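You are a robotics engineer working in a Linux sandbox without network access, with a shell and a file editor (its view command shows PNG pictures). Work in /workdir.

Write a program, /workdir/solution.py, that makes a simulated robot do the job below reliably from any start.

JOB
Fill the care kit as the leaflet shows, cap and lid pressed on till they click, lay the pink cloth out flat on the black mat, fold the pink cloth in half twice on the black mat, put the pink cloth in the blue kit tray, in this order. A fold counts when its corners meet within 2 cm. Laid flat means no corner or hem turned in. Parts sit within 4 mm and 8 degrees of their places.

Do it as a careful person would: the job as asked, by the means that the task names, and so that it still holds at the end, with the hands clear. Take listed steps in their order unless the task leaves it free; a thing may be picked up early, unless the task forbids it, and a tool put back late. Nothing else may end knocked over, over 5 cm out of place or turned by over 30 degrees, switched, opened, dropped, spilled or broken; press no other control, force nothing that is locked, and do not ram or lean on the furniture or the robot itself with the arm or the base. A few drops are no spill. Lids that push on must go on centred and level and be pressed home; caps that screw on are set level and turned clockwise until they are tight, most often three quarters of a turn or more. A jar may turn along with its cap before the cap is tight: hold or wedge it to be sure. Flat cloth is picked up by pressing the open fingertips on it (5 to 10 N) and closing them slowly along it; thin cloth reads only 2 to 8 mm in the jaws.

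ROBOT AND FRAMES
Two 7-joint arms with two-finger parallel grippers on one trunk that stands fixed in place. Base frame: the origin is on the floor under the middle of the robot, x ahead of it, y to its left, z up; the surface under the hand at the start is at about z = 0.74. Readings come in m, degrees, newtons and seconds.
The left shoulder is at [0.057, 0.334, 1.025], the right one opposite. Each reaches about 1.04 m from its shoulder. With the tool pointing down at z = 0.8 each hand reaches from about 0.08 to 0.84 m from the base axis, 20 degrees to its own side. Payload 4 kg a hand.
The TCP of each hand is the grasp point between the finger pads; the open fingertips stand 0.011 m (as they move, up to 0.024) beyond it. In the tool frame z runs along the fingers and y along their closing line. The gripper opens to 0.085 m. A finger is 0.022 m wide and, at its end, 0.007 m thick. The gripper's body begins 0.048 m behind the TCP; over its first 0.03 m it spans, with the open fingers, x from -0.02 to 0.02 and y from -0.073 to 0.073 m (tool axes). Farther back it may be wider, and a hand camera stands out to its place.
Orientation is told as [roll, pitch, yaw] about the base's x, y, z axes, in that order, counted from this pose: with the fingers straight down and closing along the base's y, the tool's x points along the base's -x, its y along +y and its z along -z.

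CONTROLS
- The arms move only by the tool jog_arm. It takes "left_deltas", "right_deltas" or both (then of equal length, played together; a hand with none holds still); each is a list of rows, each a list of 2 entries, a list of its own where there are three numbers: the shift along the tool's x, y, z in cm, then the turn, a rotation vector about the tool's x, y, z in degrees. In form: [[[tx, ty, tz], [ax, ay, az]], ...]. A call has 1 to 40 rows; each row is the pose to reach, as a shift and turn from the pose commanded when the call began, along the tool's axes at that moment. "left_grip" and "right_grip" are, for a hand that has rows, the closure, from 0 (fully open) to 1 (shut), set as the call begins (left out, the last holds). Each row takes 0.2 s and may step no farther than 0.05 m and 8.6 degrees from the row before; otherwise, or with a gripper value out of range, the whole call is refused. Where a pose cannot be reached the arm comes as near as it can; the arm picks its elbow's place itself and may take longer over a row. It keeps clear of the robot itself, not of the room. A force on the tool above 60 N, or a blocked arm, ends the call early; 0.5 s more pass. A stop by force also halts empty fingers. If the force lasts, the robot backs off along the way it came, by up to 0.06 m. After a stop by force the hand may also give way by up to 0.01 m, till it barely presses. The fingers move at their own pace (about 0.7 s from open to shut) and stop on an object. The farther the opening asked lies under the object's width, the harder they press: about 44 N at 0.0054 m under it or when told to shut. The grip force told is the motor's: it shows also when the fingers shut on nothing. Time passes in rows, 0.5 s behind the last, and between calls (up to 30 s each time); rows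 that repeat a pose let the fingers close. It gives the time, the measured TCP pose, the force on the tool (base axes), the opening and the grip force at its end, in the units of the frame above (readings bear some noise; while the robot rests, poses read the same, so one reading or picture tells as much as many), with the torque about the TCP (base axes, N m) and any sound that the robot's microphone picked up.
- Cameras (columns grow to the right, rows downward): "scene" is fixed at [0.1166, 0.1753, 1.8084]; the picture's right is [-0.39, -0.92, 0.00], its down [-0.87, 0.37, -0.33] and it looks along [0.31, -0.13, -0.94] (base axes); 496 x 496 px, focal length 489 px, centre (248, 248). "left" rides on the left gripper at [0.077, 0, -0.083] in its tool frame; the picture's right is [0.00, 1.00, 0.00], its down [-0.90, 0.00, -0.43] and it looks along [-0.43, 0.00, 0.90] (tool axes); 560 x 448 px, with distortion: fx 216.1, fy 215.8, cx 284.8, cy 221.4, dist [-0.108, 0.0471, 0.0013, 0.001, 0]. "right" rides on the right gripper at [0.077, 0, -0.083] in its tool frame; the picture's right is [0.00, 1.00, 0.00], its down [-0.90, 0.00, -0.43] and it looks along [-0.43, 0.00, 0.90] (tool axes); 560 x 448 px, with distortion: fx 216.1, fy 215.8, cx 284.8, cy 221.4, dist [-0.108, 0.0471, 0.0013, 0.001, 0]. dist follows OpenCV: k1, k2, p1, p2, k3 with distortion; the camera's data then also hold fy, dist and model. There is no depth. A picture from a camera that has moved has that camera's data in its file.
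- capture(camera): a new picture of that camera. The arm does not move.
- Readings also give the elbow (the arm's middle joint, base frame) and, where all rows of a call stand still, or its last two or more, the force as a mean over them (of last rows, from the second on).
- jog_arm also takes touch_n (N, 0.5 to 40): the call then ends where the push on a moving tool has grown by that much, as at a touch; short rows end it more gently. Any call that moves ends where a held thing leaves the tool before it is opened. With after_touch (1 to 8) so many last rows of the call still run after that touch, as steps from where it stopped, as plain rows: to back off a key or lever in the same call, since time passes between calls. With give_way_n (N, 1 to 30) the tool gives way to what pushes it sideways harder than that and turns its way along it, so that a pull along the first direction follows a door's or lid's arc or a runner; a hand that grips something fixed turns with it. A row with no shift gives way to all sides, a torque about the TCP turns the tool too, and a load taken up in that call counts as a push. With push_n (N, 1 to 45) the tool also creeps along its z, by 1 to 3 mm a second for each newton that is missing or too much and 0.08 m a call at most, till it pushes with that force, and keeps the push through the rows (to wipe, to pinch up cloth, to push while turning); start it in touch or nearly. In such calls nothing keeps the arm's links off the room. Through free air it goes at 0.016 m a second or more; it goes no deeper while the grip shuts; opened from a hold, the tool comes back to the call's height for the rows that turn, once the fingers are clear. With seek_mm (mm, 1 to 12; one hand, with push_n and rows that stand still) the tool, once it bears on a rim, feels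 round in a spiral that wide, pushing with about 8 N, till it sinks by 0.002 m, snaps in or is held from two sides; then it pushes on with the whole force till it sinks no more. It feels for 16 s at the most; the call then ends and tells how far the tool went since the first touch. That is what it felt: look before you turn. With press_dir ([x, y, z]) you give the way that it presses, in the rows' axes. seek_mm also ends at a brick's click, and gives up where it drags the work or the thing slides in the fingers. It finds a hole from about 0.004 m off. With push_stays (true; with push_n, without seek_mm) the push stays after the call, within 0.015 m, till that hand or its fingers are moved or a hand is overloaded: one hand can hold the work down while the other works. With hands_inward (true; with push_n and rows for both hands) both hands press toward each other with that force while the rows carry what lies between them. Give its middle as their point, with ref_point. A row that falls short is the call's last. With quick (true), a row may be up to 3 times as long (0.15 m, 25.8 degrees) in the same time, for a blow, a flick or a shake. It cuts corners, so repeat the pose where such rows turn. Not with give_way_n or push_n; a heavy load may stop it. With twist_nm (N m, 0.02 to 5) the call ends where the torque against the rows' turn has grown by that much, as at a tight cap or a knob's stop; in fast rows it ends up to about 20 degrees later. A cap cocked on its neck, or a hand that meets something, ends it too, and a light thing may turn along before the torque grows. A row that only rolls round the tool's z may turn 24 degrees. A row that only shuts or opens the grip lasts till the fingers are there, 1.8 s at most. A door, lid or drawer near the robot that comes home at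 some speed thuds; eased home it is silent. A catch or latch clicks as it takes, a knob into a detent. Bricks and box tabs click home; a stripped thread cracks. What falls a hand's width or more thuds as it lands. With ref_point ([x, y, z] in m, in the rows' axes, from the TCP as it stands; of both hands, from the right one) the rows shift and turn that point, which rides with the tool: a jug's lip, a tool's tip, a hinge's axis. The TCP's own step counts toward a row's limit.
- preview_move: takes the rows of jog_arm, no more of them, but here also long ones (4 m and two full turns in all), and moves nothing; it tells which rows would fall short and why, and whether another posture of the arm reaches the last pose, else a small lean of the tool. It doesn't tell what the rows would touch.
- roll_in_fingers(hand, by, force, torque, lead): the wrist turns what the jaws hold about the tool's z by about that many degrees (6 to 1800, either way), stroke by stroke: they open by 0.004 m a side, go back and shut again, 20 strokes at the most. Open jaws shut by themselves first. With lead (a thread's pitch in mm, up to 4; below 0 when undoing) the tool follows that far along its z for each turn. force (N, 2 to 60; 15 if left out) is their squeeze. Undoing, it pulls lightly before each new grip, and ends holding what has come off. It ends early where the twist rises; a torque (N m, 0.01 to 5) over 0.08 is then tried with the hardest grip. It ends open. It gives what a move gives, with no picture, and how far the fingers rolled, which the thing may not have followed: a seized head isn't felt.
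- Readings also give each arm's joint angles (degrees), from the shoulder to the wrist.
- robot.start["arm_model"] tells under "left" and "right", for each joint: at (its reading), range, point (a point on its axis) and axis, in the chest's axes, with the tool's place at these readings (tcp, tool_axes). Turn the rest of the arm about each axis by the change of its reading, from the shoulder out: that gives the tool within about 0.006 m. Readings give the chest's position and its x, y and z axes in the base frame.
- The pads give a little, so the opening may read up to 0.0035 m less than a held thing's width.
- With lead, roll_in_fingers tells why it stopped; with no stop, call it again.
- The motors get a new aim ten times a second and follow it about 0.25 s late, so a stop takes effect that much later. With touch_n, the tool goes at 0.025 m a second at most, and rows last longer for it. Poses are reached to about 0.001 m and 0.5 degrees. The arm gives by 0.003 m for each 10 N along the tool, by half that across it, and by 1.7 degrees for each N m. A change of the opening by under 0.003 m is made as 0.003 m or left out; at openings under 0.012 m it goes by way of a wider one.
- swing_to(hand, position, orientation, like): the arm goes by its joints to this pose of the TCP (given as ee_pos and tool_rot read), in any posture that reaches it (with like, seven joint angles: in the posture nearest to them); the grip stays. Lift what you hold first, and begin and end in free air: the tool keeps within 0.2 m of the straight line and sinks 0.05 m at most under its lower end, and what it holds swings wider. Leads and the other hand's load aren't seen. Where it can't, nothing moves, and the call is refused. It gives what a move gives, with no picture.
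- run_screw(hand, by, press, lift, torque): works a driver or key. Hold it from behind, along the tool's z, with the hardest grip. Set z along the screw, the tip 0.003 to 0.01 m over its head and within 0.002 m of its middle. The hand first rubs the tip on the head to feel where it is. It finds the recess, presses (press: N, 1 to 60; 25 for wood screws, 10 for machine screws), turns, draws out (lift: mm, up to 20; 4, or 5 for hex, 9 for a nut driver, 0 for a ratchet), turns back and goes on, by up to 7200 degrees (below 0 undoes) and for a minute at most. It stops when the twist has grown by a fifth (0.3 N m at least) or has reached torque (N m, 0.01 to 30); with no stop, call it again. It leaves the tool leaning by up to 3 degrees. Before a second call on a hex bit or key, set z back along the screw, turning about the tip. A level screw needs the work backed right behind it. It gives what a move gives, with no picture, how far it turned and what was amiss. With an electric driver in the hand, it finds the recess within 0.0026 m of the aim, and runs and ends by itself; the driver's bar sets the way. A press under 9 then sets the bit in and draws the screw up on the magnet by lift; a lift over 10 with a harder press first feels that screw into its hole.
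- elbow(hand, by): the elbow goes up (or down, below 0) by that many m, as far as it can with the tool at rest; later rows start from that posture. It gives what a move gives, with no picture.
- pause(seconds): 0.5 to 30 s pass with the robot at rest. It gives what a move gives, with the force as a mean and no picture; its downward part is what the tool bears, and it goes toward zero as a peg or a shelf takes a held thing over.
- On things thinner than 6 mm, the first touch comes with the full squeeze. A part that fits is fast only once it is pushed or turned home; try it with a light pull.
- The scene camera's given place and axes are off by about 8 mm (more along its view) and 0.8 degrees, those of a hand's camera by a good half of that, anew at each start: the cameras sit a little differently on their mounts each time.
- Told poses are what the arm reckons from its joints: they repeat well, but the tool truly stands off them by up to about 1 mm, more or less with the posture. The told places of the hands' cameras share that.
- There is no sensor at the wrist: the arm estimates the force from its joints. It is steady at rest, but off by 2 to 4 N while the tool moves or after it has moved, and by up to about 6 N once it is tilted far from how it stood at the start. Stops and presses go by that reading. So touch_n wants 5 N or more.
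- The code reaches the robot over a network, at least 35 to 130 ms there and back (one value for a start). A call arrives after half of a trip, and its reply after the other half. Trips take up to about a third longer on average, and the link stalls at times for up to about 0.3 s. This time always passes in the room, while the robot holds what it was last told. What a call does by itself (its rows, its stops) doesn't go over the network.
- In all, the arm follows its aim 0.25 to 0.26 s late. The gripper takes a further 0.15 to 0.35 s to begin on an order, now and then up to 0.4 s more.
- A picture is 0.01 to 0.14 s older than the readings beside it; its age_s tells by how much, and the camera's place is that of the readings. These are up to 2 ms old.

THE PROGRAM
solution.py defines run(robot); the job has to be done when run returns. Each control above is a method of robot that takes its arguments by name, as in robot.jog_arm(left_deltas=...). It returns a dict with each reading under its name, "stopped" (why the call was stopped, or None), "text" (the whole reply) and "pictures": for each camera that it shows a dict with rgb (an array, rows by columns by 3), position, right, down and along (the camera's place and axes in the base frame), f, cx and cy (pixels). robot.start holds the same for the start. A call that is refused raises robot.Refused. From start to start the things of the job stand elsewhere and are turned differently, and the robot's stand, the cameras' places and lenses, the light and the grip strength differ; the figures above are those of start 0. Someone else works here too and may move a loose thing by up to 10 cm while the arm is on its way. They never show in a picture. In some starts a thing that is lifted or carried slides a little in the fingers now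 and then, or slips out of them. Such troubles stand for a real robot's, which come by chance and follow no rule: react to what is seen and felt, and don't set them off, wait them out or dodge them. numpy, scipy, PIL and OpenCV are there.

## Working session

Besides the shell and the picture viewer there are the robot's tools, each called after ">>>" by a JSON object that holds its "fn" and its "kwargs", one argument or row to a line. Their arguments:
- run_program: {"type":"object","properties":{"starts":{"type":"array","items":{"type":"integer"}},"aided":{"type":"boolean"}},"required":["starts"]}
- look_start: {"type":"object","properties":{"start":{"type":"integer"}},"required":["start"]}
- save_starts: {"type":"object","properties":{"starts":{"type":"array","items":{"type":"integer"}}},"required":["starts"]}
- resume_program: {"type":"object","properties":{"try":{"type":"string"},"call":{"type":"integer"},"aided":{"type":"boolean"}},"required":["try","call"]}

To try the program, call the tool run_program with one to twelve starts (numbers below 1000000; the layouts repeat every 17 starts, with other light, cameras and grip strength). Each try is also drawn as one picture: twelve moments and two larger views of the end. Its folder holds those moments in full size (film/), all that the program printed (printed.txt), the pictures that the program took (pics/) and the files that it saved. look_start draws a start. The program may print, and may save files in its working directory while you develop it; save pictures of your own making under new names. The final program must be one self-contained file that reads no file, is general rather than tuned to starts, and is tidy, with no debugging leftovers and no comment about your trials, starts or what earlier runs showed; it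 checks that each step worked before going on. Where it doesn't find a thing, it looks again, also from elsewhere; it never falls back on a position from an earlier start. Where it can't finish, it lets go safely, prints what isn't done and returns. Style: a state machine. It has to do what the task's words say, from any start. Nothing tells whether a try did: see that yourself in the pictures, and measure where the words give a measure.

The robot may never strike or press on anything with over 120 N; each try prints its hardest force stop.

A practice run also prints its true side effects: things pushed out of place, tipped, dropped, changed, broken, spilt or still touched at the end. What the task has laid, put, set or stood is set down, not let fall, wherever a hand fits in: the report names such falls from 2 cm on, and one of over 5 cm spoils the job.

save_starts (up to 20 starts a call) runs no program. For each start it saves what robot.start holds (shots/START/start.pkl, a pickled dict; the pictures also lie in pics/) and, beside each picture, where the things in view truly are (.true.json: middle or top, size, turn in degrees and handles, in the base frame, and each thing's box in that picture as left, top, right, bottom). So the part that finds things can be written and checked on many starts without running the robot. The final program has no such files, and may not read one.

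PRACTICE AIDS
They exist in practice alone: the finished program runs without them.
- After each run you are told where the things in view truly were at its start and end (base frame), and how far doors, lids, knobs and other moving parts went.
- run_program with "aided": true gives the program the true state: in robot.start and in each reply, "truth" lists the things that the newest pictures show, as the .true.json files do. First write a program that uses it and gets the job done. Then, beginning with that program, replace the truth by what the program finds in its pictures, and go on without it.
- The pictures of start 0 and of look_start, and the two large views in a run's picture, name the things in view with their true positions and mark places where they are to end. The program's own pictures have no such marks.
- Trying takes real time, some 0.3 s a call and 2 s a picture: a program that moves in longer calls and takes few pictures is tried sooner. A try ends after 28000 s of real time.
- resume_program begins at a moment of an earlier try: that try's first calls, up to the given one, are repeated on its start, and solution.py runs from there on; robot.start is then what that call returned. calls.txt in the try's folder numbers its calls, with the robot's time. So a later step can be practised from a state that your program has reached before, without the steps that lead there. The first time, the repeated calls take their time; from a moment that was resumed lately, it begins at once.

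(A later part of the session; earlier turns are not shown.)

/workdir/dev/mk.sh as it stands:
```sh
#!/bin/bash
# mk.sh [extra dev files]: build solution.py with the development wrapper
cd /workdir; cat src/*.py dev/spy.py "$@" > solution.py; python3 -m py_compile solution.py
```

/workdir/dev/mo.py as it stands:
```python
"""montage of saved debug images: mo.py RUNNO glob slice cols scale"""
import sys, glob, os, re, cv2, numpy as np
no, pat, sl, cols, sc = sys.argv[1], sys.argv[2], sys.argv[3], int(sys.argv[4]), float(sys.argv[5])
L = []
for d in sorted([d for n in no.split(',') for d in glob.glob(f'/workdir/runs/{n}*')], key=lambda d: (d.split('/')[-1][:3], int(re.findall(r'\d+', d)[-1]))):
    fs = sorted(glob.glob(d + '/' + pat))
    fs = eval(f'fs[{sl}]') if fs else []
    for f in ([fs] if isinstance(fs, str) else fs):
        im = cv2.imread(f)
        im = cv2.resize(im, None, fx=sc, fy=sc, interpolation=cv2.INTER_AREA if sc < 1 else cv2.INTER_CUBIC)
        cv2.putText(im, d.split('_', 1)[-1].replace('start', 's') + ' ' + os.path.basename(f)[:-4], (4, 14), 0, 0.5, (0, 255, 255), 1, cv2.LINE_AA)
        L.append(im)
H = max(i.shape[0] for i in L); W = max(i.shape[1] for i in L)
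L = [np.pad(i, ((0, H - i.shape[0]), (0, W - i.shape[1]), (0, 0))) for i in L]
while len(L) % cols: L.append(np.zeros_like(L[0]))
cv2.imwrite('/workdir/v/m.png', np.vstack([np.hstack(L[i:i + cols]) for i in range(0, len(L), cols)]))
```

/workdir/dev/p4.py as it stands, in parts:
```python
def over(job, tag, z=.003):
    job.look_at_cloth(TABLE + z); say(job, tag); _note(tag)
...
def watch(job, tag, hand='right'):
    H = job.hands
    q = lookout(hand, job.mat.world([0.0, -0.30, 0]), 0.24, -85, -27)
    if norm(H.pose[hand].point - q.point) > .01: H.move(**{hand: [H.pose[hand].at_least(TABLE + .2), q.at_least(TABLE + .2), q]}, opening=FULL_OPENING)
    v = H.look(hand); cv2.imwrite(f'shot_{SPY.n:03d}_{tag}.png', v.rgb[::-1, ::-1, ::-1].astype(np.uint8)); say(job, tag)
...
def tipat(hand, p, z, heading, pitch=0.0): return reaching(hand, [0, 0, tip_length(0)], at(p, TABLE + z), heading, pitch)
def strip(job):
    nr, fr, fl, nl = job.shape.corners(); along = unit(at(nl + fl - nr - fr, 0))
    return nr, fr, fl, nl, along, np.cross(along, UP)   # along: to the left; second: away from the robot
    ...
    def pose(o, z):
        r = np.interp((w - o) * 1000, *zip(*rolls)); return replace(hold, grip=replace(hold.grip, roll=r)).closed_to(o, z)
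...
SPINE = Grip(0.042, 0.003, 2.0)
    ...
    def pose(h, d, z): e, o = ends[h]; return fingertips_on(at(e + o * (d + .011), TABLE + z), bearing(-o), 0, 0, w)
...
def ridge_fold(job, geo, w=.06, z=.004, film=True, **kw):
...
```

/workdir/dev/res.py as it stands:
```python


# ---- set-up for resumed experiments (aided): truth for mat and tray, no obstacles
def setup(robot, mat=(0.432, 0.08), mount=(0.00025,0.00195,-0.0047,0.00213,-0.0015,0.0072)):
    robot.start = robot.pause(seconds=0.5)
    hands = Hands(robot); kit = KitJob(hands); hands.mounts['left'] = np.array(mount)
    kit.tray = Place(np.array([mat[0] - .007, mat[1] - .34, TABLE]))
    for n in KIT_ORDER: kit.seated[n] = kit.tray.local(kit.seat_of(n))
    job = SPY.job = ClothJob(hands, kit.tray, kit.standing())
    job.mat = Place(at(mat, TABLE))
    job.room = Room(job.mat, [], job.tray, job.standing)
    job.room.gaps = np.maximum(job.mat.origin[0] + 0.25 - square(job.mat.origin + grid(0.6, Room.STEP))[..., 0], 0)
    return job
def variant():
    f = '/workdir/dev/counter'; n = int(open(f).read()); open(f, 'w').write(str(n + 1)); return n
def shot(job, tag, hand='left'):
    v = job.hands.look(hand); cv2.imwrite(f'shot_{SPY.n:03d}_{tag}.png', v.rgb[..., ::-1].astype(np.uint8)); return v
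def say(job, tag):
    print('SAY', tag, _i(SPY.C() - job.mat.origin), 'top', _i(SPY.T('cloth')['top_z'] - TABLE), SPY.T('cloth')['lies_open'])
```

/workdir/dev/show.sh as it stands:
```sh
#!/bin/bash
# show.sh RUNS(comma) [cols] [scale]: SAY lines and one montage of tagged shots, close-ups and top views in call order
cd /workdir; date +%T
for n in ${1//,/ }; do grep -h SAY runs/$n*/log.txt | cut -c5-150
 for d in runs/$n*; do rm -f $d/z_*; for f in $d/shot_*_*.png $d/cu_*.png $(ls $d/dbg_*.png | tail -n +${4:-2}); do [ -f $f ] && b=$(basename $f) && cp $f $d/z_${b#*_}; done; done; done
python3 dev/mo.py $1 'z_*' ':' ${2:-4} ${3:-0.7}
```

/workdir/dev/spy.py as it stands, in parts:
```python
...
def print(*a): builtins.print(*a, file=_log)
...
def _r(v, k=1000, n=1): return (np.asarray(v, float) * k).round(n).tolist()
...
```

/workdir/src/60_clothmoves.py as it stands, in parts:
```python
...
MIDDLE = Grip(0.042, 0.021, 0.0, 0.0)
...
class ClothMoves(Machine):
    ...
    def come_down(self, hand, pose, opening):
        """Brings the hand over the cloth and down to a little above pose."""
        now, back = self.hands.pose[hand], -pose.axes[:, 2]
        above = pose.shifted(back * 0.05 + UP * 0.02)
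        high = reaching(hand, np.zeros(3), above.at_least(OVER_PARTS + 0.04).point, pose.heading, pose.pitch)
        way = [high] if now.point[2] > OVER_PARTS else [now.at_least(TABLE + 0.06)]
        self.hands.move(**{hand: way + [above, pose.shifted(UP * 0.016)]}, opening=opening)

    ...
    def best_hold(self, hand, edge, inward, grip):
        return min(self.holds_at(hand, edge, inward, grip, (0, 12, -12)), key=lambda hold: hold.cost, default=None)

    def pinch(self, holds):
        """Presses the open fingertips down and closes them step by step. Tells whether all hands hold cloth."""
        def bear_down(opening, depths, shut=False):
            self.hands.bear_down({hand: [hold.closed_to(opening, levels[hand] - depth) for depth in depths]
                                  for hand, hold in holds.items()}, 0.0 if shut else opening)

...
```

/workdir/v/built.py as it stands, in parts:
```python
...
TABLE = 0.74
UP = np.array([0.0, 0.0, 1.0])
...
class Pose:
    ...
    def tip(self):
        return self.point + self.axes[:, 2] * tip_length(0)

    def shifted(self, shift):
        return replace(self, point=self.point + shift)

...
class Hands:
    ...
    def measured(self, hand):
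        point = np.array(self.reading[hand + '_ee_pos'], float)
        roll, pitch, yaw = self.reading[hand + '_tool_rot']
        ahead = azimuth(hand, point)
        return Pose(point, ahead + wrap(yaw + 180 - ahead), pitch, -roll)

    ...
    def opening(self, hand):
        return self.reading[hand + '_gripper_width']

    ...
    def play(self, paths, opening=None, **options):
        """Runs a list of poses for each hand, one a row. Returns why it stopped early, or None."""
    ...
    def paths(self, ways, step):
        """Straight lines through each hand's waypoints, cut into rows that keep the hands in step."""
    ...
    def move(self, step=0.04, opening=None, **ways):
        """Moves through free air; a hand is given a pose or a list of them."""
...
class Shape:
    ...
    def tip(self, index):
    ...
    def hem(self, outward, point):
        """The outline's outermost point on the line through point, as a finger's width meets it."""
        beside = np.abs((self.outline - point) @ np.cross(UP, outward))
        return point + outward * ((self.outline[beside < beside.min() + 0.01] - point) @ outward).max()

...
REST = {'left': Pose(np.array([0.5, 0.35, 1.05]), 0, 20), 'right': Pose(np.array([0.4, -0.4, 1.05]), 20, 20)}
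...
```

```bash
cd /workdir; cat src/50_job.py dev/spy.py dev/nokit.py
```

```text
# ---------------------------------------------------------------------------- the state machines

REST = {'left': Pose(np.array([0.5, 0.35, 1.05]), 0, 20), 'right': Pose(np.array([0.4, -0.4, 1.05]), 20, 20)}
OVER_PARTS = TABLE + 0.11  # nothing of the kit stands this high


def lookout(hand, point, height, heading=0.0, pitch=0.0):
    """The pose that has the hand's camera straight above point."""
    return reaching(hand, CAMERA_ON_TOOL, at(point, TABLE + height), heading, pitch)


class Machine:
    """Each state is a method that does one step and returns the next state, or None at the end."""

    def __init__(self, hands):
        self.hands = hands
        self.tries = {}

    def run(self):
        state = self.begin
        while state:
            try:
                state = state()
            except Interrupted as reason:
                print('Interrupted:', reason)
                self.count('recover', 12)
                state = self.recover

    def count(self, what, most):
        """Counts a try at something and gives up when there have been too many."""
        self.tries[what] = self.tries.get(what, 0) + 1
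        if self.tries[what] > most:
            raise GiveUp(f'too many tries: {what}')
        return self.tries[what]

    def look_from(self, hand, pose, opening=None):
        now = self.hands.pose[hand]
        self.hands.move(**{hand: [now.at_least(min(pose.point[2], OVER_PARTS + 0.03)), pose]}, opening=opening)
        return self.hands.look(hand)


KIT_ORDER = ('tin', 'blower', 'mist', 'lid', 'cap', 'brush', 'swab', 'dropper')  # the leaflet's steps
CLOSURES = {'lid': ('tin', 0.024), 'cap': ('mist', 0.066)}  # what it closes, and how high it sits on that
FINGER_ROOM = 0.016


class KitJob(Machine):
    """Fills the kit with the right hand."""

    def __init__(self, hands):
        super().__init__(hands)
        self.tray = None
        self.views = []  # the last survey of the loose parts
        self.loose = {}  # name: foot, of the parts on the table
        self.seated = {}  # name: foot in the tray's frame
        self.held = None  # (name, the hand's pose at the part's foot)
        self.goal = None  # the hand's pose when the held part is home

    # ---- finding the kit

    def begin(self):
        for hand in ('left', 'right'):
            self.hands.swing(hand, REST[hand])
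        self.hands.set_opening(FULL_OPENING, 'left', 'right')
        return self.calibrate

    def empty_pockets(self):
        return [name for name in POCKETS if name not in self.seated]

    def find_tray(self):
        """Looks over the table from one spot after another till the tray shows."""
        for spot in ((0.52, -0.2), (0.42, -0.05), (0.62, -0.3), (0.45, -0.4)):
            view = self.look_from('right', lookout('right', spot, 0.45, pitch=12))
            rough = spot_tray(view)
            if rough:
                self.tray, _, share = align(tray_outline(self.empty_pockets()), rough, [view])
                if share > 0.35:
                    return view
        raise GiveUp('the tray is nowhere to be seen')

    def calibrate(self):
        """Finds how the right camera sits on its hand, from views of the pockets from several sides."""
        self.count('calibrate', 3)
        views = [self.find_tray()]
        block = self.tray.world([-0.1, 0, 0])
        ahead = azimuth('right', block)
        for heading, height in ((0, 0.23), (90, 0.23), (0, 0.32), (-90, 0.23)):
            spot = block + 0.02 * towards(ahead + heading)
            views.append(self.look_from('right', lookout('right', spot, height, ahead + heading)))
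        self.tray, mount, share = align(tray_outline(POCKETS), self.tray, views, self.hands.mounts['right'])
        if share < 0.75:
            return self.calibrate
        self.hands.mounts['right'] = mount
        return self.survey

    def survey(self):
        """Finds the parts that are still on the table."""
        spots = ((-0.12, -0.1), (0.03, -0.12), (0.16, -0.14), (0.18, -0.33), (0.03, -0.33), (-0.12, -0.33))
        self.views = [self.look_from('right', lookout('right', self.tray.origin + [x, y, 0], 0.36, pitch=16))
                      for x, y in spots]
        feet = self.tray.origin + [0.08, -0.15, 0] + grid(0.36, 0.004)
        feet = feet[(np.abs(self.tray.local(feet)[:, :2]) > TRAY_HALF + 0.005).any(1)]
        self.loose = {}
        for name, part in PARTS.items():
            if name not in self.seated:
                foot, likeness = part.spot(self.views, feet)
                if likeness > 0.35:
                    self.loose[name] = foot
                    feet = feet[norm(feet - foot) > part.radius + 0.006]
        return self.pick

    # ---- filling the kit

    def seat_of(self, name):
        """Where the part's foot belongs."""
        if name in CLOSURES:
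            under, height = CLOSURES[name]
            return self.tray.world(self.seated[under]) + UP * height
        return at(self.tray.world(POCKETS[name]), TRAY_FLOOR)

    def standing(self, *but):
        feet = {**self.loose, **{name: self.tray.world(foot) for name, foot in self.seated.items()}}
        return [(PARTS[name], foot) for name, foot in feet.items() if name not in but]

    def setting_pose(self, name, pitch):
        under = CLOSURES.get(name, (name,))[0]
        return best_pose(PARTS[name], self.seat_of(name), pitch, 0.008, self.tray, self.standing(name, under))

    def picking_pose(self, name):
        """The hold that leaves most room, both where the part stands and where it goes."""
        best = (math.inf, None)
        for pitch in sorted(range(-36, 37, 4), key=abs):
            if abs(pitch) / 6 < best[0]:
                cost, pose = best_pose(PARTS[name], self.loose[name], pitch, FINGER_ROOM, self.tray,
                                       self.standing(name), self.views)
                if pose:
                    cost += abs(pitch) / 6 + self.setting_pose(name, pitch)[0]
                    best = min(best, (cost, pose), key=lambda option: option[0])
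        if best[1] is None:
            raise GiveUp(f'the {name} is out of reach')
        return best[1]

    def look_down_on(self, point, pose, hanging=0.025):
        """A view from straight above point, with the hand turned much as in pose and its load over all parts."""
        above = replace(pose, pitch=np.clip(pose.pitch, -8, 16)).holding(CAMERA_ON_TOOL, point)
        above = above.at_least(OVER_PARTS + hanging)
        if not reachable('right', above):
            heading = azimuth('right', point) if pose.pitch >= 0 else pose.heading
            above = lookout('right', point, 0.25 + hanging, heading)
        self.hands.move(right=[self.hands.pose['right'].at_least(OVER_PARTS + hanging), above])
        return self.hands.look('right')

    def measure(self, name, foot, pose, views=()):
        """The exact foot of the part if it stands at about the given one, else None."""
        part = PARTS[name]
        view = self.look_down_on(foot, pose)
        foot = at(centre_of_rings(view, foot + UP * part.rim_height, part.rim_radius), foot[2])
        return foot if part.likeness([view, *views], np.array([foot + UP * part.height / 2]))[0] > 0.3 else None

    def pick(self):
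        name = next((name for name in KIT_ORDER if name not in self.seated), None)
        if name is None:
            return None
        self.count(name, 5)
        if name not in self.loose:
            return self.survey
        part, pose = PARTS[name], self.picking_pose(name)
        foot = self.measure(name, self.loose[name], pose)
        if foot is None:
            return self.survey
        pose = holding_pose(part, foot, pose.heading, pose.pitch)
        self.hands.move(right=pose.at_least(OVER_PARTS + 0.025), opening=part.width + FINGER_ROOM)
        if self.hands.feel('right', pose, 8):
            raise Interrupted('the fingers met something')
        self.hands.set_opening(part.width - 0.011, 'right')
        if not -0.009 < self.hands.opening('right') - part.width < 0.003:
            raise Interrupted('the fingers are empty')
        self.held = name, pose.shifted(-foot)
        del self.loose[name]
        return self.carry

    def carry(self):
        name, hold = self.held
        part = PARTS[name]
        pose = self.setting_pose(name, hold.pitch)[1]
        view = self.look_down_on(self.seat_of(name), pose, hold.point[2])
        tray, _, share = align(tray_outline(self.empty_pockets()), self.tray, [view])
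        if share < 0.35:
            self.find_tray()
            return self.carry
        self.tray = tray
        seat = self.seat_of(name)
        if name in CLOSURES:
            under = PARTS[CLOSURES[name][0]]
            rim = centre_of_rings(view, at(seat, TRAY_FLOOR + under.rim_height), under.rim_radius)
            entry = TRAY_FLOOR + under.height
        else:
            rim = centre_of_rings(view, at(seat, BLOCK_TOP), POCKETS[name][2])
            entry = BLOCK_TOP
        self.goal = holding_pose(part, at(rim, seat[2]), pose.heading, hold.pitch)
        self.hands.move(right=[self.goal.at_least(OVER_PARTS + hold.point[2]),
                               self.goal.shifted(UP * (entry - seat[2] + 0.02))])
        return self.press_on if name in CLOSURES else self.insert

    def short_of_goal(self):
        return self.hands.measured('right').point[2] - self.goal.point[2]

    def insert(self):
        self.hands.feel('right', self.goal.shifted(-UP * 0.004))
        if self.short_of_goal() > 0.003:
            self.hands.press('right', 12, 3, seek_mm=4)
        return self.let_go

    def press_on(self):
        self.hands.feel('right', self.goal.shifted(-UP * 0.004))
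        for force in (20, 30):
            if not self.hands.heard_click():
                self.hands.press('right', force, 6)
        return self.let_go

    def let_go(self):
        name, _ = self.held
        self.hands.set_opening(PARTS[name].width + 0.008, 'right')
        self.held = None
        self.hands.move(right=self.hands.pose['right'].at_least(OVER_PARTS + 0.035))
        seat = self.seat_of(name)
        foot = self.measure(name, seat, self.hands.pose['right'], [self.hands.look('right')])
        if foot is None or norm(foot - seat) > 0.003:
            return self.survey
        self.seated[name] = self.tray.local(seat)
        return self.pick

    def recover(self):
        self.held = None
        self.hands.set_opening(min(FULL_OPENING, self.hands.opening('right') + 0.015), 'right')
        return self.survey


# ---- development wrapper
import builtins, time as _time, pickle as _pickle
_log = open('log.txt', 'a', buffering=1)
def print(*a): builtins.print(*a, file=_log)
_NAMES = dict(tin='silver polish tin', blower='red dust blower', mist='blue mist bottle', lid='purple tin lid', cap='orange pump cap', brush='yellow port brush', swab='green swab tube', dropper='brown dropper bottle', tray='blue kit tray', cloth='pink cloth', mat='black mat')
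def _r(v, k=1000, n=1): return (np.asarray(v, float) * k).round(n).tolist()
def _i(v): return np.rint(np.asarray(v, float) * 1000).astype(int).tolist()
class Spy:
    def __init__(s, r):
        s.r = r; s.start = r.start; s.Refused = r.Refused; s.n = 0; s.truth = {}; s.t0 = _time.time(); s.take(r.start); s.last = r.start; s.job = None; s.story = []; s.state = ''; s.dbg = None
    def take(s, out):
        s.truth.update({t['name']: t for t in out.get('truth', [])})
    def T(s, n): return s.truth.get(_NAMES[n])
    def C(s): return np.array(s.T('cloth')['own_corners']) if s.T('cloth') else None
    def __getattr__(s, name):
        def call(**kw):
            out = getattr(s.r, name)(**kw); s.n += 1; s.take(out)
            if name != 'capture': s.last = out
            notes = ' '.join(l for l in out['text'].split('\n') if not l.startswith(('left_', 'right_', 'time_s', 'chest', 'left joints', 'right joints', 'truth')))
            if name == 'capture':
                h = kw['camera']; print(f'  #{s.n} capture {h}')
                if h == 'scene': return out
                cv2.imwrite(f'shot_{s.n:03d}.png', out['pictures'][h]['rgb'][..., ::-1]) if isinstance(s.job, ClothJob) else 0; q = s.job.hands.measured(h); _pickle.dump((out['pictures'][h], (q.point, *q.angles), s.job.hands.opening(h), s.job.hands.mounts.get(h), out.get('truth')), open(f'cap_{s.n:03d}.pkl', 'wb'))
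            else:
                hs = [h for h in ('left', 'right') if h + '_deltas' in kw or kw.get('hand') == h]
                opts = {k: (round(float(v), 2) if isinstance(v, float) else v) for k, v in kw.items() if not k.endswith('deltas') and k not in ('press_dir', 'position', 'orientation', 'like')}
                print(f'  #{s.n} t={out["time_s"]}', opts, *[f"{h[0]} {_r(out[h+'_ee_pos'])} {out[h+'_tool_rot']} F={out[h+'_force']} w={out[h+'_gripper_width']*1000:.1f}/{out[h+'_gripper_force']}" for h in hs], notes[:260])
                if getattr(s.job, 'held', None) and s.T(s.job.held[0]): t = s.T(s.job.held[0]); print('      inhand', s.job.held[0], _r(np.array(t['centre']) - out['right_ee_pos'], n=0), t['tilt'])
                if isinstance(s.job, ClothJob) and s.job.mat and s.T('cloth'): print('      cloth', _i(s.C() - s.job.mat.origin), s.T('cloth').get('lies_open'))
            return out
        return call
def _trace(cls, name, show=None):
    f = getattr(cls, name)
    def g(self, *a, **k):
        if show is None:
            SPY.job = self; SPY.state = name; print(f'STATE {name} t={SPY.last.get("time_s")} wall={_time.time()-SPY.t0:.0f}')
        out = f(self, *a, **k)
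        if show: print('   ', name, show(self, out, *a))
        return out
    g.__name__ = name
    setattr(cls, name, g)
def _tracef(name, show):
    f = globals()[name]
    def g(*a, **k):
        out = f(*a, **k); print('   ', name, show(out, *a)); return out
    globals()[name] = g
def _err(n, p):
    t = SPY.T(n)
    return f'{n} {_r(p)}' + (f' err {_r((np.array(p) - t["centre"])[:2])} z {t["foot_top_z"]} tilt {t["tilt"]}' if t else '')
_PN = {id(p): n for n, p in PARTS.items()}
_HELP = {'empty_pockets', 'standing', 'short_of_goal', 'holds', 'let_go_', 'look_at_cloth'}
for _c in (KitJob, ClothJob):
    for _n in [n for n, f in vars(_c).items() if hasattr(f, '__code__') and n not in _HELP and f.__code__.co_argcount == 1 and not f.__code__.co_flags & 4]: _trace(_c, _n)
_trace(KitJob, 'measure', lambda s, o, n, *a: None if o is None else _err(n, o))
_trace(KitJob, 'picking_pose', lambda s, o, n: (n, o.angles.round()))
_trace(Part, 'spot', lambda s, o, *a: (_err(_PN[id(s)], o[0]), round(float(o[1]), 2)))
_tracef('align', lambda o, *a: (_r(o[0].origin[:2]), round(o[0].turn, 2), None if o[1] is None else _r(o[1]), round(float(o[2]), 2)))
_tracef('centre_of_rings', lambda o, v, g, *a: (_r(o), 'moved', _r((o - g)[:2])))

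def _px(p): return tuple(int(round(x)) for x in ((SPY.dbg[1][1] + .27 - p[1]) * 1000, (SPY.dbg[1][0] + .27 - p[0]) * 1000))
def _save(): cv2.imwrite(SPY.dbg[2], SPY.dbg[0])
def _note(text):
    SPY.story.append(text); print('  NOTE', text)
    if SPY.dbg: SPY.dbg[3] += 1; cv2.putText(SPY.dbg[0], text, (4, 540 - 24 * SPY.dbg[3]), 0, .8, (0, 255, 255), 2, cv2.LINE_AA); _save()
def _drawn(o, view, middle, room, z=TABLE):
    shape, whole = o
    if shape is None or not whole: return None
    cells = at(middle, z) + grid(0.27, 0.001)[::-1]
    im = np.ascontiguousarray(square(np.stack([view.sample(view.rgb[..., k], cells) for k in (2, 1, 0)], -1)).astype(np.uint8))
    im[square((room.gap(cells) > 0) & (room.gap(cells) < .006))] = (0, 0, 200)
    SPY.dbg = [im, middle, f'dbg_{SPY.n:03d}.png', 0]
    for t in shape.tips:
        c = (0, 255, 0) if t.flaw < 2 else (0, 160, 255)
        cv2.circle(im, _px(t.point), 5, c, 1, cv2.LINE_AA); cv2.putText(im, f'{t.flaw:.1f}', np.add(_px(t.point), (7, -5)).tolist(), 0, .6, c, 1, cv2.LINE_AA)
    C = SPY.C()
    if C is not None:
        for k, c in enumerate(C):
            cv2.drawMarker(im, _px(c), (255, 255, 0), cv2.MARKER_TILTED_CROSS, 7); cv2.putText(im, f'c{k}' + (f':{(c[2]-TABLE)*1000:.0f}' if c[2] > TABLE + .0075 else ''), np.add(_px(c), (5, 18)).tolist(), 0, .6, (255, 255, 0), 1, cv2.LINE_AA)
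    _note(f'{shape.area / SIDE ** 2 * 100:.0f}'); print('    open', SPY.T('cloth') and SPY.T('cloth').get('lies_open'))
    if C is not None and SPY.state.startswith('check'): d = np.sort([norm(C[i] - C[j]) for i in range(4) for j in range(i)]); _note(f'gap{_i(d[1])}' if shape.area > 0.034 else f'all{_i(d[-1])}')
    return round(shape.area, 4), [(_i(t.point[:2] - room.mat.origin[:2]), round(t.angle), round(float(t.flaw), 1)) for t in shape.tips]
_tracef('cloth_shape', _drawn)
_tracef('hem_shift', lambda o, *a: _r(o))
def _slid(s, o, way):
    cv2.arrowedLine(SPY.dbg[0], _px(way[0].tip), _px(way[-1].tip), (0, 0, 255), 2, cv2.LINE_AA, tipLength=.1); _save(); SPY.story.append('S')
    return [(_i(q.tip - s.mat.origin), q.angles.round().tolist()) for q in way]
_trace(ClothMoves, 'slide', _slid)
def _pinched(s, o, holds):
    out = []
    for h, hold in holds.items():
        p = hold.pose.point + hold.pose.axes[:, 2] * tip_length(hold.grip.opening); y = hold.pose.axes[:, 1] * hold.grip.opening / 2
        cv2.line(SPY.dbg[0], _px(p - y), _px(p + y), (255, 0, 0) if s.holding(h) else (0, 0, 255), 2, cv2.LINE_AA); cv2.putText(SPY.dbg[0], h[0], np.add(_px(p), (6, 0)).tolist(), 0, .6, (255, 0, 0), 1, cv2.LINE_AA)
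        out.append((h, hold.pose.angles.round().tolist(), round(hold.turn), s.hands.opening(h)))
    _save(); SPY.story.append('P' + '/'.join(f'{s.hands.opening(h) * 1000:.1f}' for h in holds))
    return out
_trace(ClothMoves, 'pinch', _pinched)
_trace(Shape, 'shortfalls', lambda s, o: _i(o[1]))
_run = run
def run(robot):
    global SPY
    SPY = Spy(robot)
    try: _run(SPY)
    finally: print('STORY', ' '.join(SPY.story))
    builtins.print(" ".join(SPY.story)[-120:])


def _run(robot):
    hands = Hands(robot); kit = SPY.job = KitJob(hands)
    for hand in ('left', 'right'): hands.swing(hand, REST[hand])
    kit.tray = Place(at(SPY.T('tray')['centre'], TABLE))
    for n in KIT_ORDER: kit.seated[n] = kit.tray.local(kit.seat_of(n))
    try: ClothJob(hands, kit.tray, kit.standing()).run()
    except GiveUp as reason: print('Not done:', reason)
```

```bash
cd /workdir; dev/show.sh 067 4 0.7 1
```

```text
03:46:11
variant 1
start [[-85, -158, 3], [-88, -150, 1], [-74, 143, 1], [-85, 139, 4]] top 22 0.49
seeded 0.0021 [[-75, -143, 7], [-82, -149, 1], [-64, 139, 1], [-76, 125, 7]] top 37 0.44
lifted [[-71, -130, 6], [-74, -139, 1], [-53, 131, 1], [-66, 114, 6]] top 43 0.43
ploughed [[-63, -119, 28], [-72, -123, 1], [-51, 131, 1], [-66, 110, 6]] top 45 0.41
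ridge [[-71, -129, 9], [-74, -136, 1], [-52, 131, 1], [-66, 113, 5]] top 45 0.42
gripped 0.0028 [[-75, -116, 7], [-74, -135, 1], [-57, 123, 1], [-69, 103, 7]] top 43 0.4
hang [[-66, 78, 50], [-73, 90, 32], [-63, 101, 33], [-60, 121, 55]] top 200 0.11
hang [[-65, 78, 50], [-73, 96, 32], [-63, 109, 33], [-59, 127, 56]] top 200 0.11
down [[-69, 27, 1], [-70, 45, 3], [-62, 47, 3], [-73, 25, 6]] top 50 0.22
end [[-70, 26, 1], [-71, 44, 4], [-63, 46, 3], [-74, 25, 4]] top 51 0.25
RESULT end gaps [18, 21, 8, 5, 19, 24] area 23
```

View /workdir/v/m.png

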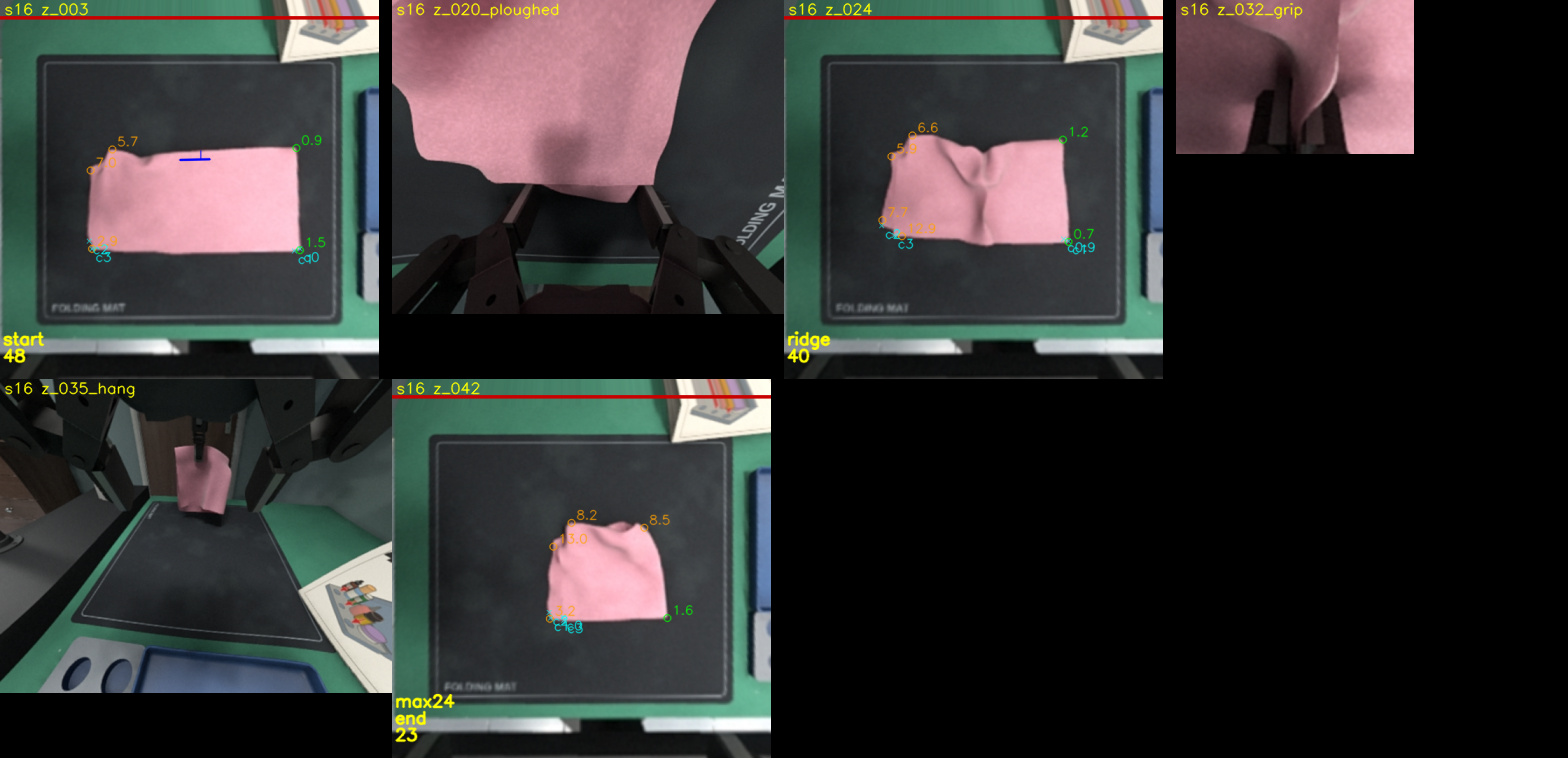

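```bash
cd /workdir; cat >> dev/p4.py <<'EOF'
def seed2(job, geo, grip, inside, lift, down, inward=0.0, across=False, release=.03):
    H = job.hands; nr, fr, fl, nl, along, far = geo
    hold = job.best_hold('left', job.shape.hem(far, (fr + fl) / 2) - far * inside, -far if across else along, grip); job.pinch({'left': hold}); say(job, f'seeded {H.opening("left")}')
    q = H.pose['left']
    H.move(left=q.shifted(UP * lift - far * inward), step=.01); say(job, 'lifted'); watch(job, 'lifted')
    H.move(left=q.shifted(UP * down - far * inward), step=.01); H.play({'left': [H.pose['left']] * 2}, release); H.move(left=H.pose['left'].shifted(UP * .04), step=.015); watch(job, 'released'); H.move(right=REST['right'])
EOF
cat > dev/e25.py <<'EOF'
def _run(robot):
    job = setup(robot); v = variant(); print('SAY variant', v)
    over(job, 'start'); geo = strip(job)
    if v == 0: seed2(job, geo, SPINE, 0, .07, .04, across=True)
    else: seed2(job, geo, MIDDLE, .001, .075, .04)
    over(job, 'ridge'); ridge_fold(job, geo, z=.011)
EOF
echo 0 > dev/counter; dev/mk.sh dev/res.py dev/p4.py dev/e25.py; ls runs | tail -3
```

```text
065_start16
066_start16
067_start16
```

>>> {"fn": "resume_program", "kwargs": {
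  "try": "052_start16",
  "call": 101,
  "aided": true
}}

```text
start 16: the program ran to its end; ended at 300 s after 40 calls; force stops 0; side effects: none; picture: runs/068_start16/film.png
truly, at the start (base frame, m): blue mist bottle middle [0.272, -0.573, 0.784], turned 11.0 degrees; red dust blower middle [0.515, -0.448, 0.784], turned 177.0 degrees; silver polish tin middle [0.275, -0.458, 0.755], turned -63.0 degrees; brown dropper bottle middle [0.399, -0.407, 0.774], turned 155.0 degrees; green swab tube middle [0.582, -0.399, 0.773], turned -68.0 degrees; yellow port brush middle [0.44, -0.506, 0.77], turned -65.0 degrees; orange pump cap middle [0.391, -0.458, 0.754], turned -70.0 degrees; purple tin lid middle [0.362, -0.528, 0.745], turned 7.0 degrees; pink cloth middle [0.716, 0.1, 0.761], its own corners [[0.788, 0.025, 0.748], [0.738, 0.111, 0.743], [0.696, 0.21, 0.741], [0.672, 0.021, 0.742]], 29% lying open; black mat top [0.432, 0.08, 0.74], turned -90.0 degrees; kit case top [0.472, -0.26, 0.744], turned -90.0 degrees; blue kit tray middle [0.425, -0.26, 0.752], turned -90.0 degrees; pocketed middle frame middle [0.447, -0.675, 0.756], turned -90.0 degrees; care kit leaflet middle [0.731, -0.249, 0.873], turned -84.0 degrees; wide parts rest middle [0.447, -0.725, 0.746], turned -90.0 degrees
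truly, at the end (base frame, m): blue mist bottle middle [0.272, -0.573, 0.784], turned 11.0 degrees; red dust blower middle [0.515, -0.448, 0.784], turned 177.0 degrees; silver polish tin middle [0.275, -0.458, 0.755], turned -63.0 degrees; brown dropper bottle middle [0.399, -0.407, 0.774], turned 155.0 degrees; green swab tube middle [0.582, -0.399, 0.773], turned -68.0 degrees; yellow port brush middle [0.44, -0.506, 0.77], turned -65.0 degrees; orange pump cap middle [0.391, -0.458, 0.754], turned -70.0 degrees; purple tin lid middle [0.362, -0.528, 0.745], turned 7.0 degrees; pink cloth middle [0.43, 0.075, 0.758], its own corners [[0.405, 0.146, 0.741], [0.442, 0.088, 0.741], [0.449, 0.147, 0.745], [0.351, 0.098, 0.754]], 22% lying open; black mat top [0.432, 0.08, 0.74], turned -90.0 degrees; kit case top [0.472, -0.26, 0.744], turned -90.0 degrees; blue kit tray middle [0.425, -0.26, 0.752], turned -90.0 degrees; pocketed middle frame middle [0.447, -0.675, 0.756], turned -90.0 degrees; care kit leaflet middle [0.731, -0.249, 0.873], turned -84.0 degrees; wide parts rest middle [0.447, -0.725, 0.746], turned -90.0 degrees
48 start P2.1 38 ridge 21 end max110
```

>>> {"fn": "resume_program", "kwargs": {
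  "try": "052_start16",
  "call": 101,
  "aided": true
}}

```text
start 16: the program ran to its end; ended at 298 s after 40 calls; force stops 0; side effects: none; picture: runs/069_start16/film.png
truly, at the start (base frame, m): blue mist bottle middle [0.272, -0.573, 0.784], turned 11.0 degrees; red dust blower middle [0.515, -0.448, 0.784], turned 177.0 degrees; silver polish tin middle [0.275, -0.458, 0.755], turned -63.0 degrees; brown dropper bottle middle [0.399, -0.407, 0.774], turned 155.0 degrees; green swab tube middle [0.582, -0.399, 0.773], turned -68.0 degrees; yellow port brush middle [0.44, -0.506, 0.77], turned -65.0 degrees; orange pump cap middle [0.391, -0.458, 0.754], turned -70.0 degrees; purple tin lid middle [0.362, -0.528, 0.745], turned 7.0 degrees; pink cloth middle [0.716, 0.1, 0.761], its own corners [[0.788, 0.025, 0.748], [0.738, 0.111, 0.743], [0.696, 0.21, 0.741], [0.672, 0.021, 0.742]], 29% lying open; black mat top [0.432, 0.08, 0.74], turned -90.0 degrees; kit case top [0.472, -0.26, 0.744], turned -90.0 degrees; blue kit tray middle [0.425, -0.26, 0.752], turned -90.0 degrees; pocketed middle frame middle [0.447, -0.675, 0.756], turned -90.0 degrees; care kit leaflet middle [0.731, -0.249, 0.873], turned -84.0 degrees; wide parts rest middle [0.447, -0.725, 0.746], turned -90.0 degrees
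truly, at the end (base frame, m): blue mist bottle middle [0.272, -0.573, 0.784], turned 11.0 degrees; red dust blower middle [0.515, -0.448, 0.784], turned 177.0 degrees; silver polish tin middle [0.275, -0.458, 0.755], turned -63.0 degrees; brown dropper bottle middle [0.399, -0.407, 0.774], turned 155.0 degrees; green swab tube middle [0.582, -0.399, 0.773], turned -68.0 degrees; yellow port brush middle [0.44, -0.506, 0.77], turned -65.0 degrees; orange pump cap middle [0.391, -0.458, 0.754], turned -70.0 degrees; purple tin lid middle [0.362, -0.528, 0.745], turned 7.0 degrees; pink cloth middle [0.433, 0.045, 0.749], its own corners [[0.38, 0.105, 0.741], [0.366, 0.132, 0.741], [0.373, 0.132, 0.741], [0.358, 0.053, 0.746]], 26% lying open; black mat top [0.432, 0.08, 0.74], turned -90.0 degrees; kit case top [0.472, -0.26, 0.744], turned -90.0 degrees; blue kit tray middle [0.425, -0.26, 0.752], turned -90.0 degrees; pocketed middle frame middle [0.447, -0.675, 0.756], turned -90.0 degrees; care kit leaflet middle [0.731, -0.249, 0.873], turned -84.0 degrees; wide parts rest middle [0.447, -0.725, 0.746], turned -90.0 degrees
48 start P1.8 40 ridge 25 end max81
```

```bash
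cd /workdir; dev/show.sh 068,069 4 0.7
```

```text
04:00:26
variant 0
start [[-85, -158, 3], [-88, -150, 1], [-74, 143, 1], [-85, 139, 4]] top 22 0.49
seeded 0.0021 [[-81, -158, 3], [-85, -152, 1], [-72, 143, 1], [-84, 134, 10]] top 24 0.44
lifted [[-52, -143, 3], [-55, -145, 1], [-55, 135, 1], [-73, 120, 4]] top 86 0.38
lifted [[-52, -143, 3], [-55, -145, 1], [-55, 135, 1], [-73, 120, 4]] top 86 0.38
released [[-50, -146, 3], [-55, -145, 1], [-55, 135, 1], [-72, 120, 6]] top 51 0.41
ridge [[-50, -146, 3], [-55, -145, 1], [-55, 135, 1], [-72, 120, 6]] top 51 0.41
gripped 0.0018 [[-51, -144, 9], [-55, -145, 1], [-53, 134, 1], [-71, 107, 7]] top 50 0.41
hang [[-6, 81, 1], [10, 7, 1], [25, 73, 1], [-32, 143, 51]] top 194 0.15
hang [[-6, 81, 1], [10, 7, 1], [25, 73, 1], [-32, 142, 50]] top 194 0.15
down [[-24, 65, 1], [10, 8, 1], [19, 66, 6], [-72, 28, 19]] top 55 0.21
end [[-27, 66, 1], [10, 8, 1], [17, 67, 5], [-81, 18, 14]] top 52 0.22
RESULT end gaps [69, 44, 60, 73, 92, 110] area 21
variant 1
start [[-85, -158, 3], [-88, -150, 1], [-74, 143, 1], [-85, 139, 4]] top 22 0.49
seeded 0.0018 [[-75, -141, 5], [-78, -148, 1], [-66, 141, 1], [-76, 116, 15]] top 31 0.46
lifted [[-57, -110, 20], [-65, -142, 1], [-48, 137, 1], [-65, 93, 3]] top 92 0.41
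lifted [[-57, -110, 20], [-65, -142, 1], [-48, 137, 1], [-65, 93, 3]] top 92 0.41
released [[-64, -114, 5], [-65, -142, 1], [-48, 137, 1], [-65, 93, 3]] top 57 0.43
ridge [[-64, -114, 5], [-65, -142, 1], [-48, 137, 1], [-65, 93, 3]] top 57 0.43
gripped 0.0032 [[-65, -109, 5], [-67, -138, 1], [-57, 127, 1], [-69, 74, 3]] top 52 0.42
hang [[-47, 85, 43], [-59, 91, 15], [-52, 112, 20], [-60, 119, 77]] top 193 0.11
hang [[-49, 92, 43], [-60, 98, 15], [-52, 118, 20], [-61, 118, 77]] top 193 0.11
down [[-52, 27, 1], [-66, 53, 1], [-59, 54, 1], [-67, 1, 5]] top 40 0.24
end [[-52, 25, 1], [-66, 52, 1], [-59, 52, 1], [-74, -27, 6]] top 37 0.26
RESULT end gaps [30, 28, 7, 57, 80, 81] area 25
```

View /workdir/v/m.png

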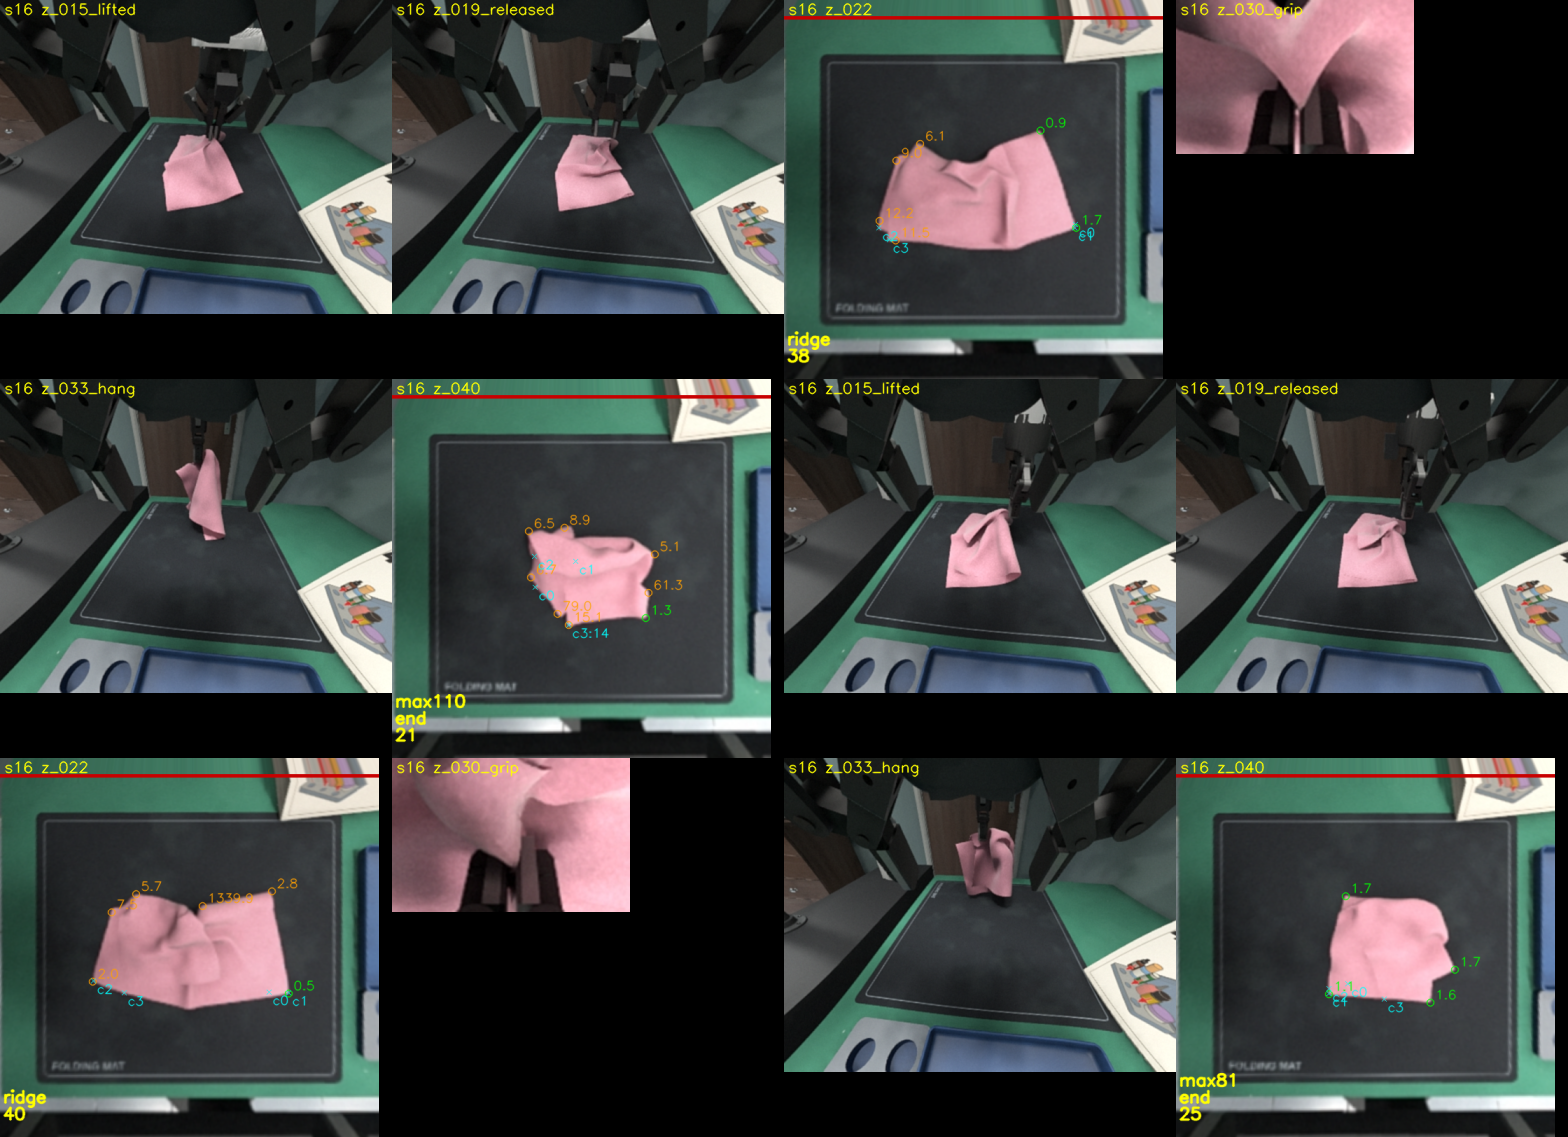

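```bash
cd /workdir; cat > dev/e26.py <<'EOF'
def _run(robot):
    job = setup(robot); H = job.hands
    over(job, 'start'); nr, fr, fl, nl, along, far = strip(job)
    p = nr + far * .045 + along * .045
    job.come_down('left', tipat('left', p, .003, 0), 0.0)
    for depth in (.002, .006, .010, .013):
        q = tipat('left', p, -depth, 0)
        H.bear_down({'left': [tipat('left', p, .004, 0), tipat('left', p, 0, 0), tipat('left', p, -depth / 2, 0), q, q]})
        print('SAY depth', depth, H.reading['left_force'], _r(H.measured('left').tip[2] - TABLE), H.reading['stopped']); say(job, 'down')
        H.bear_down(H.paths({'left': [q.shifted(-along * .012), q.shifted(-along * .012), q.shifted(-along * .012)]}, .003)); print('SAY', H.reading['left_force'], _r(H.measured('left').tip - p), H.reading['stopped']); say(job, 'out')
        H.bear_down(H.paths({'left': [q, q, q]}, .003)); say(job, 'back')
        H.bear_down({'left': [tipat('left', p, .008, 0)] * 2})
EOF
dev/mk.sh dev/res.py dev/p4.py dev/e26.py
```

```text
(no output)
```

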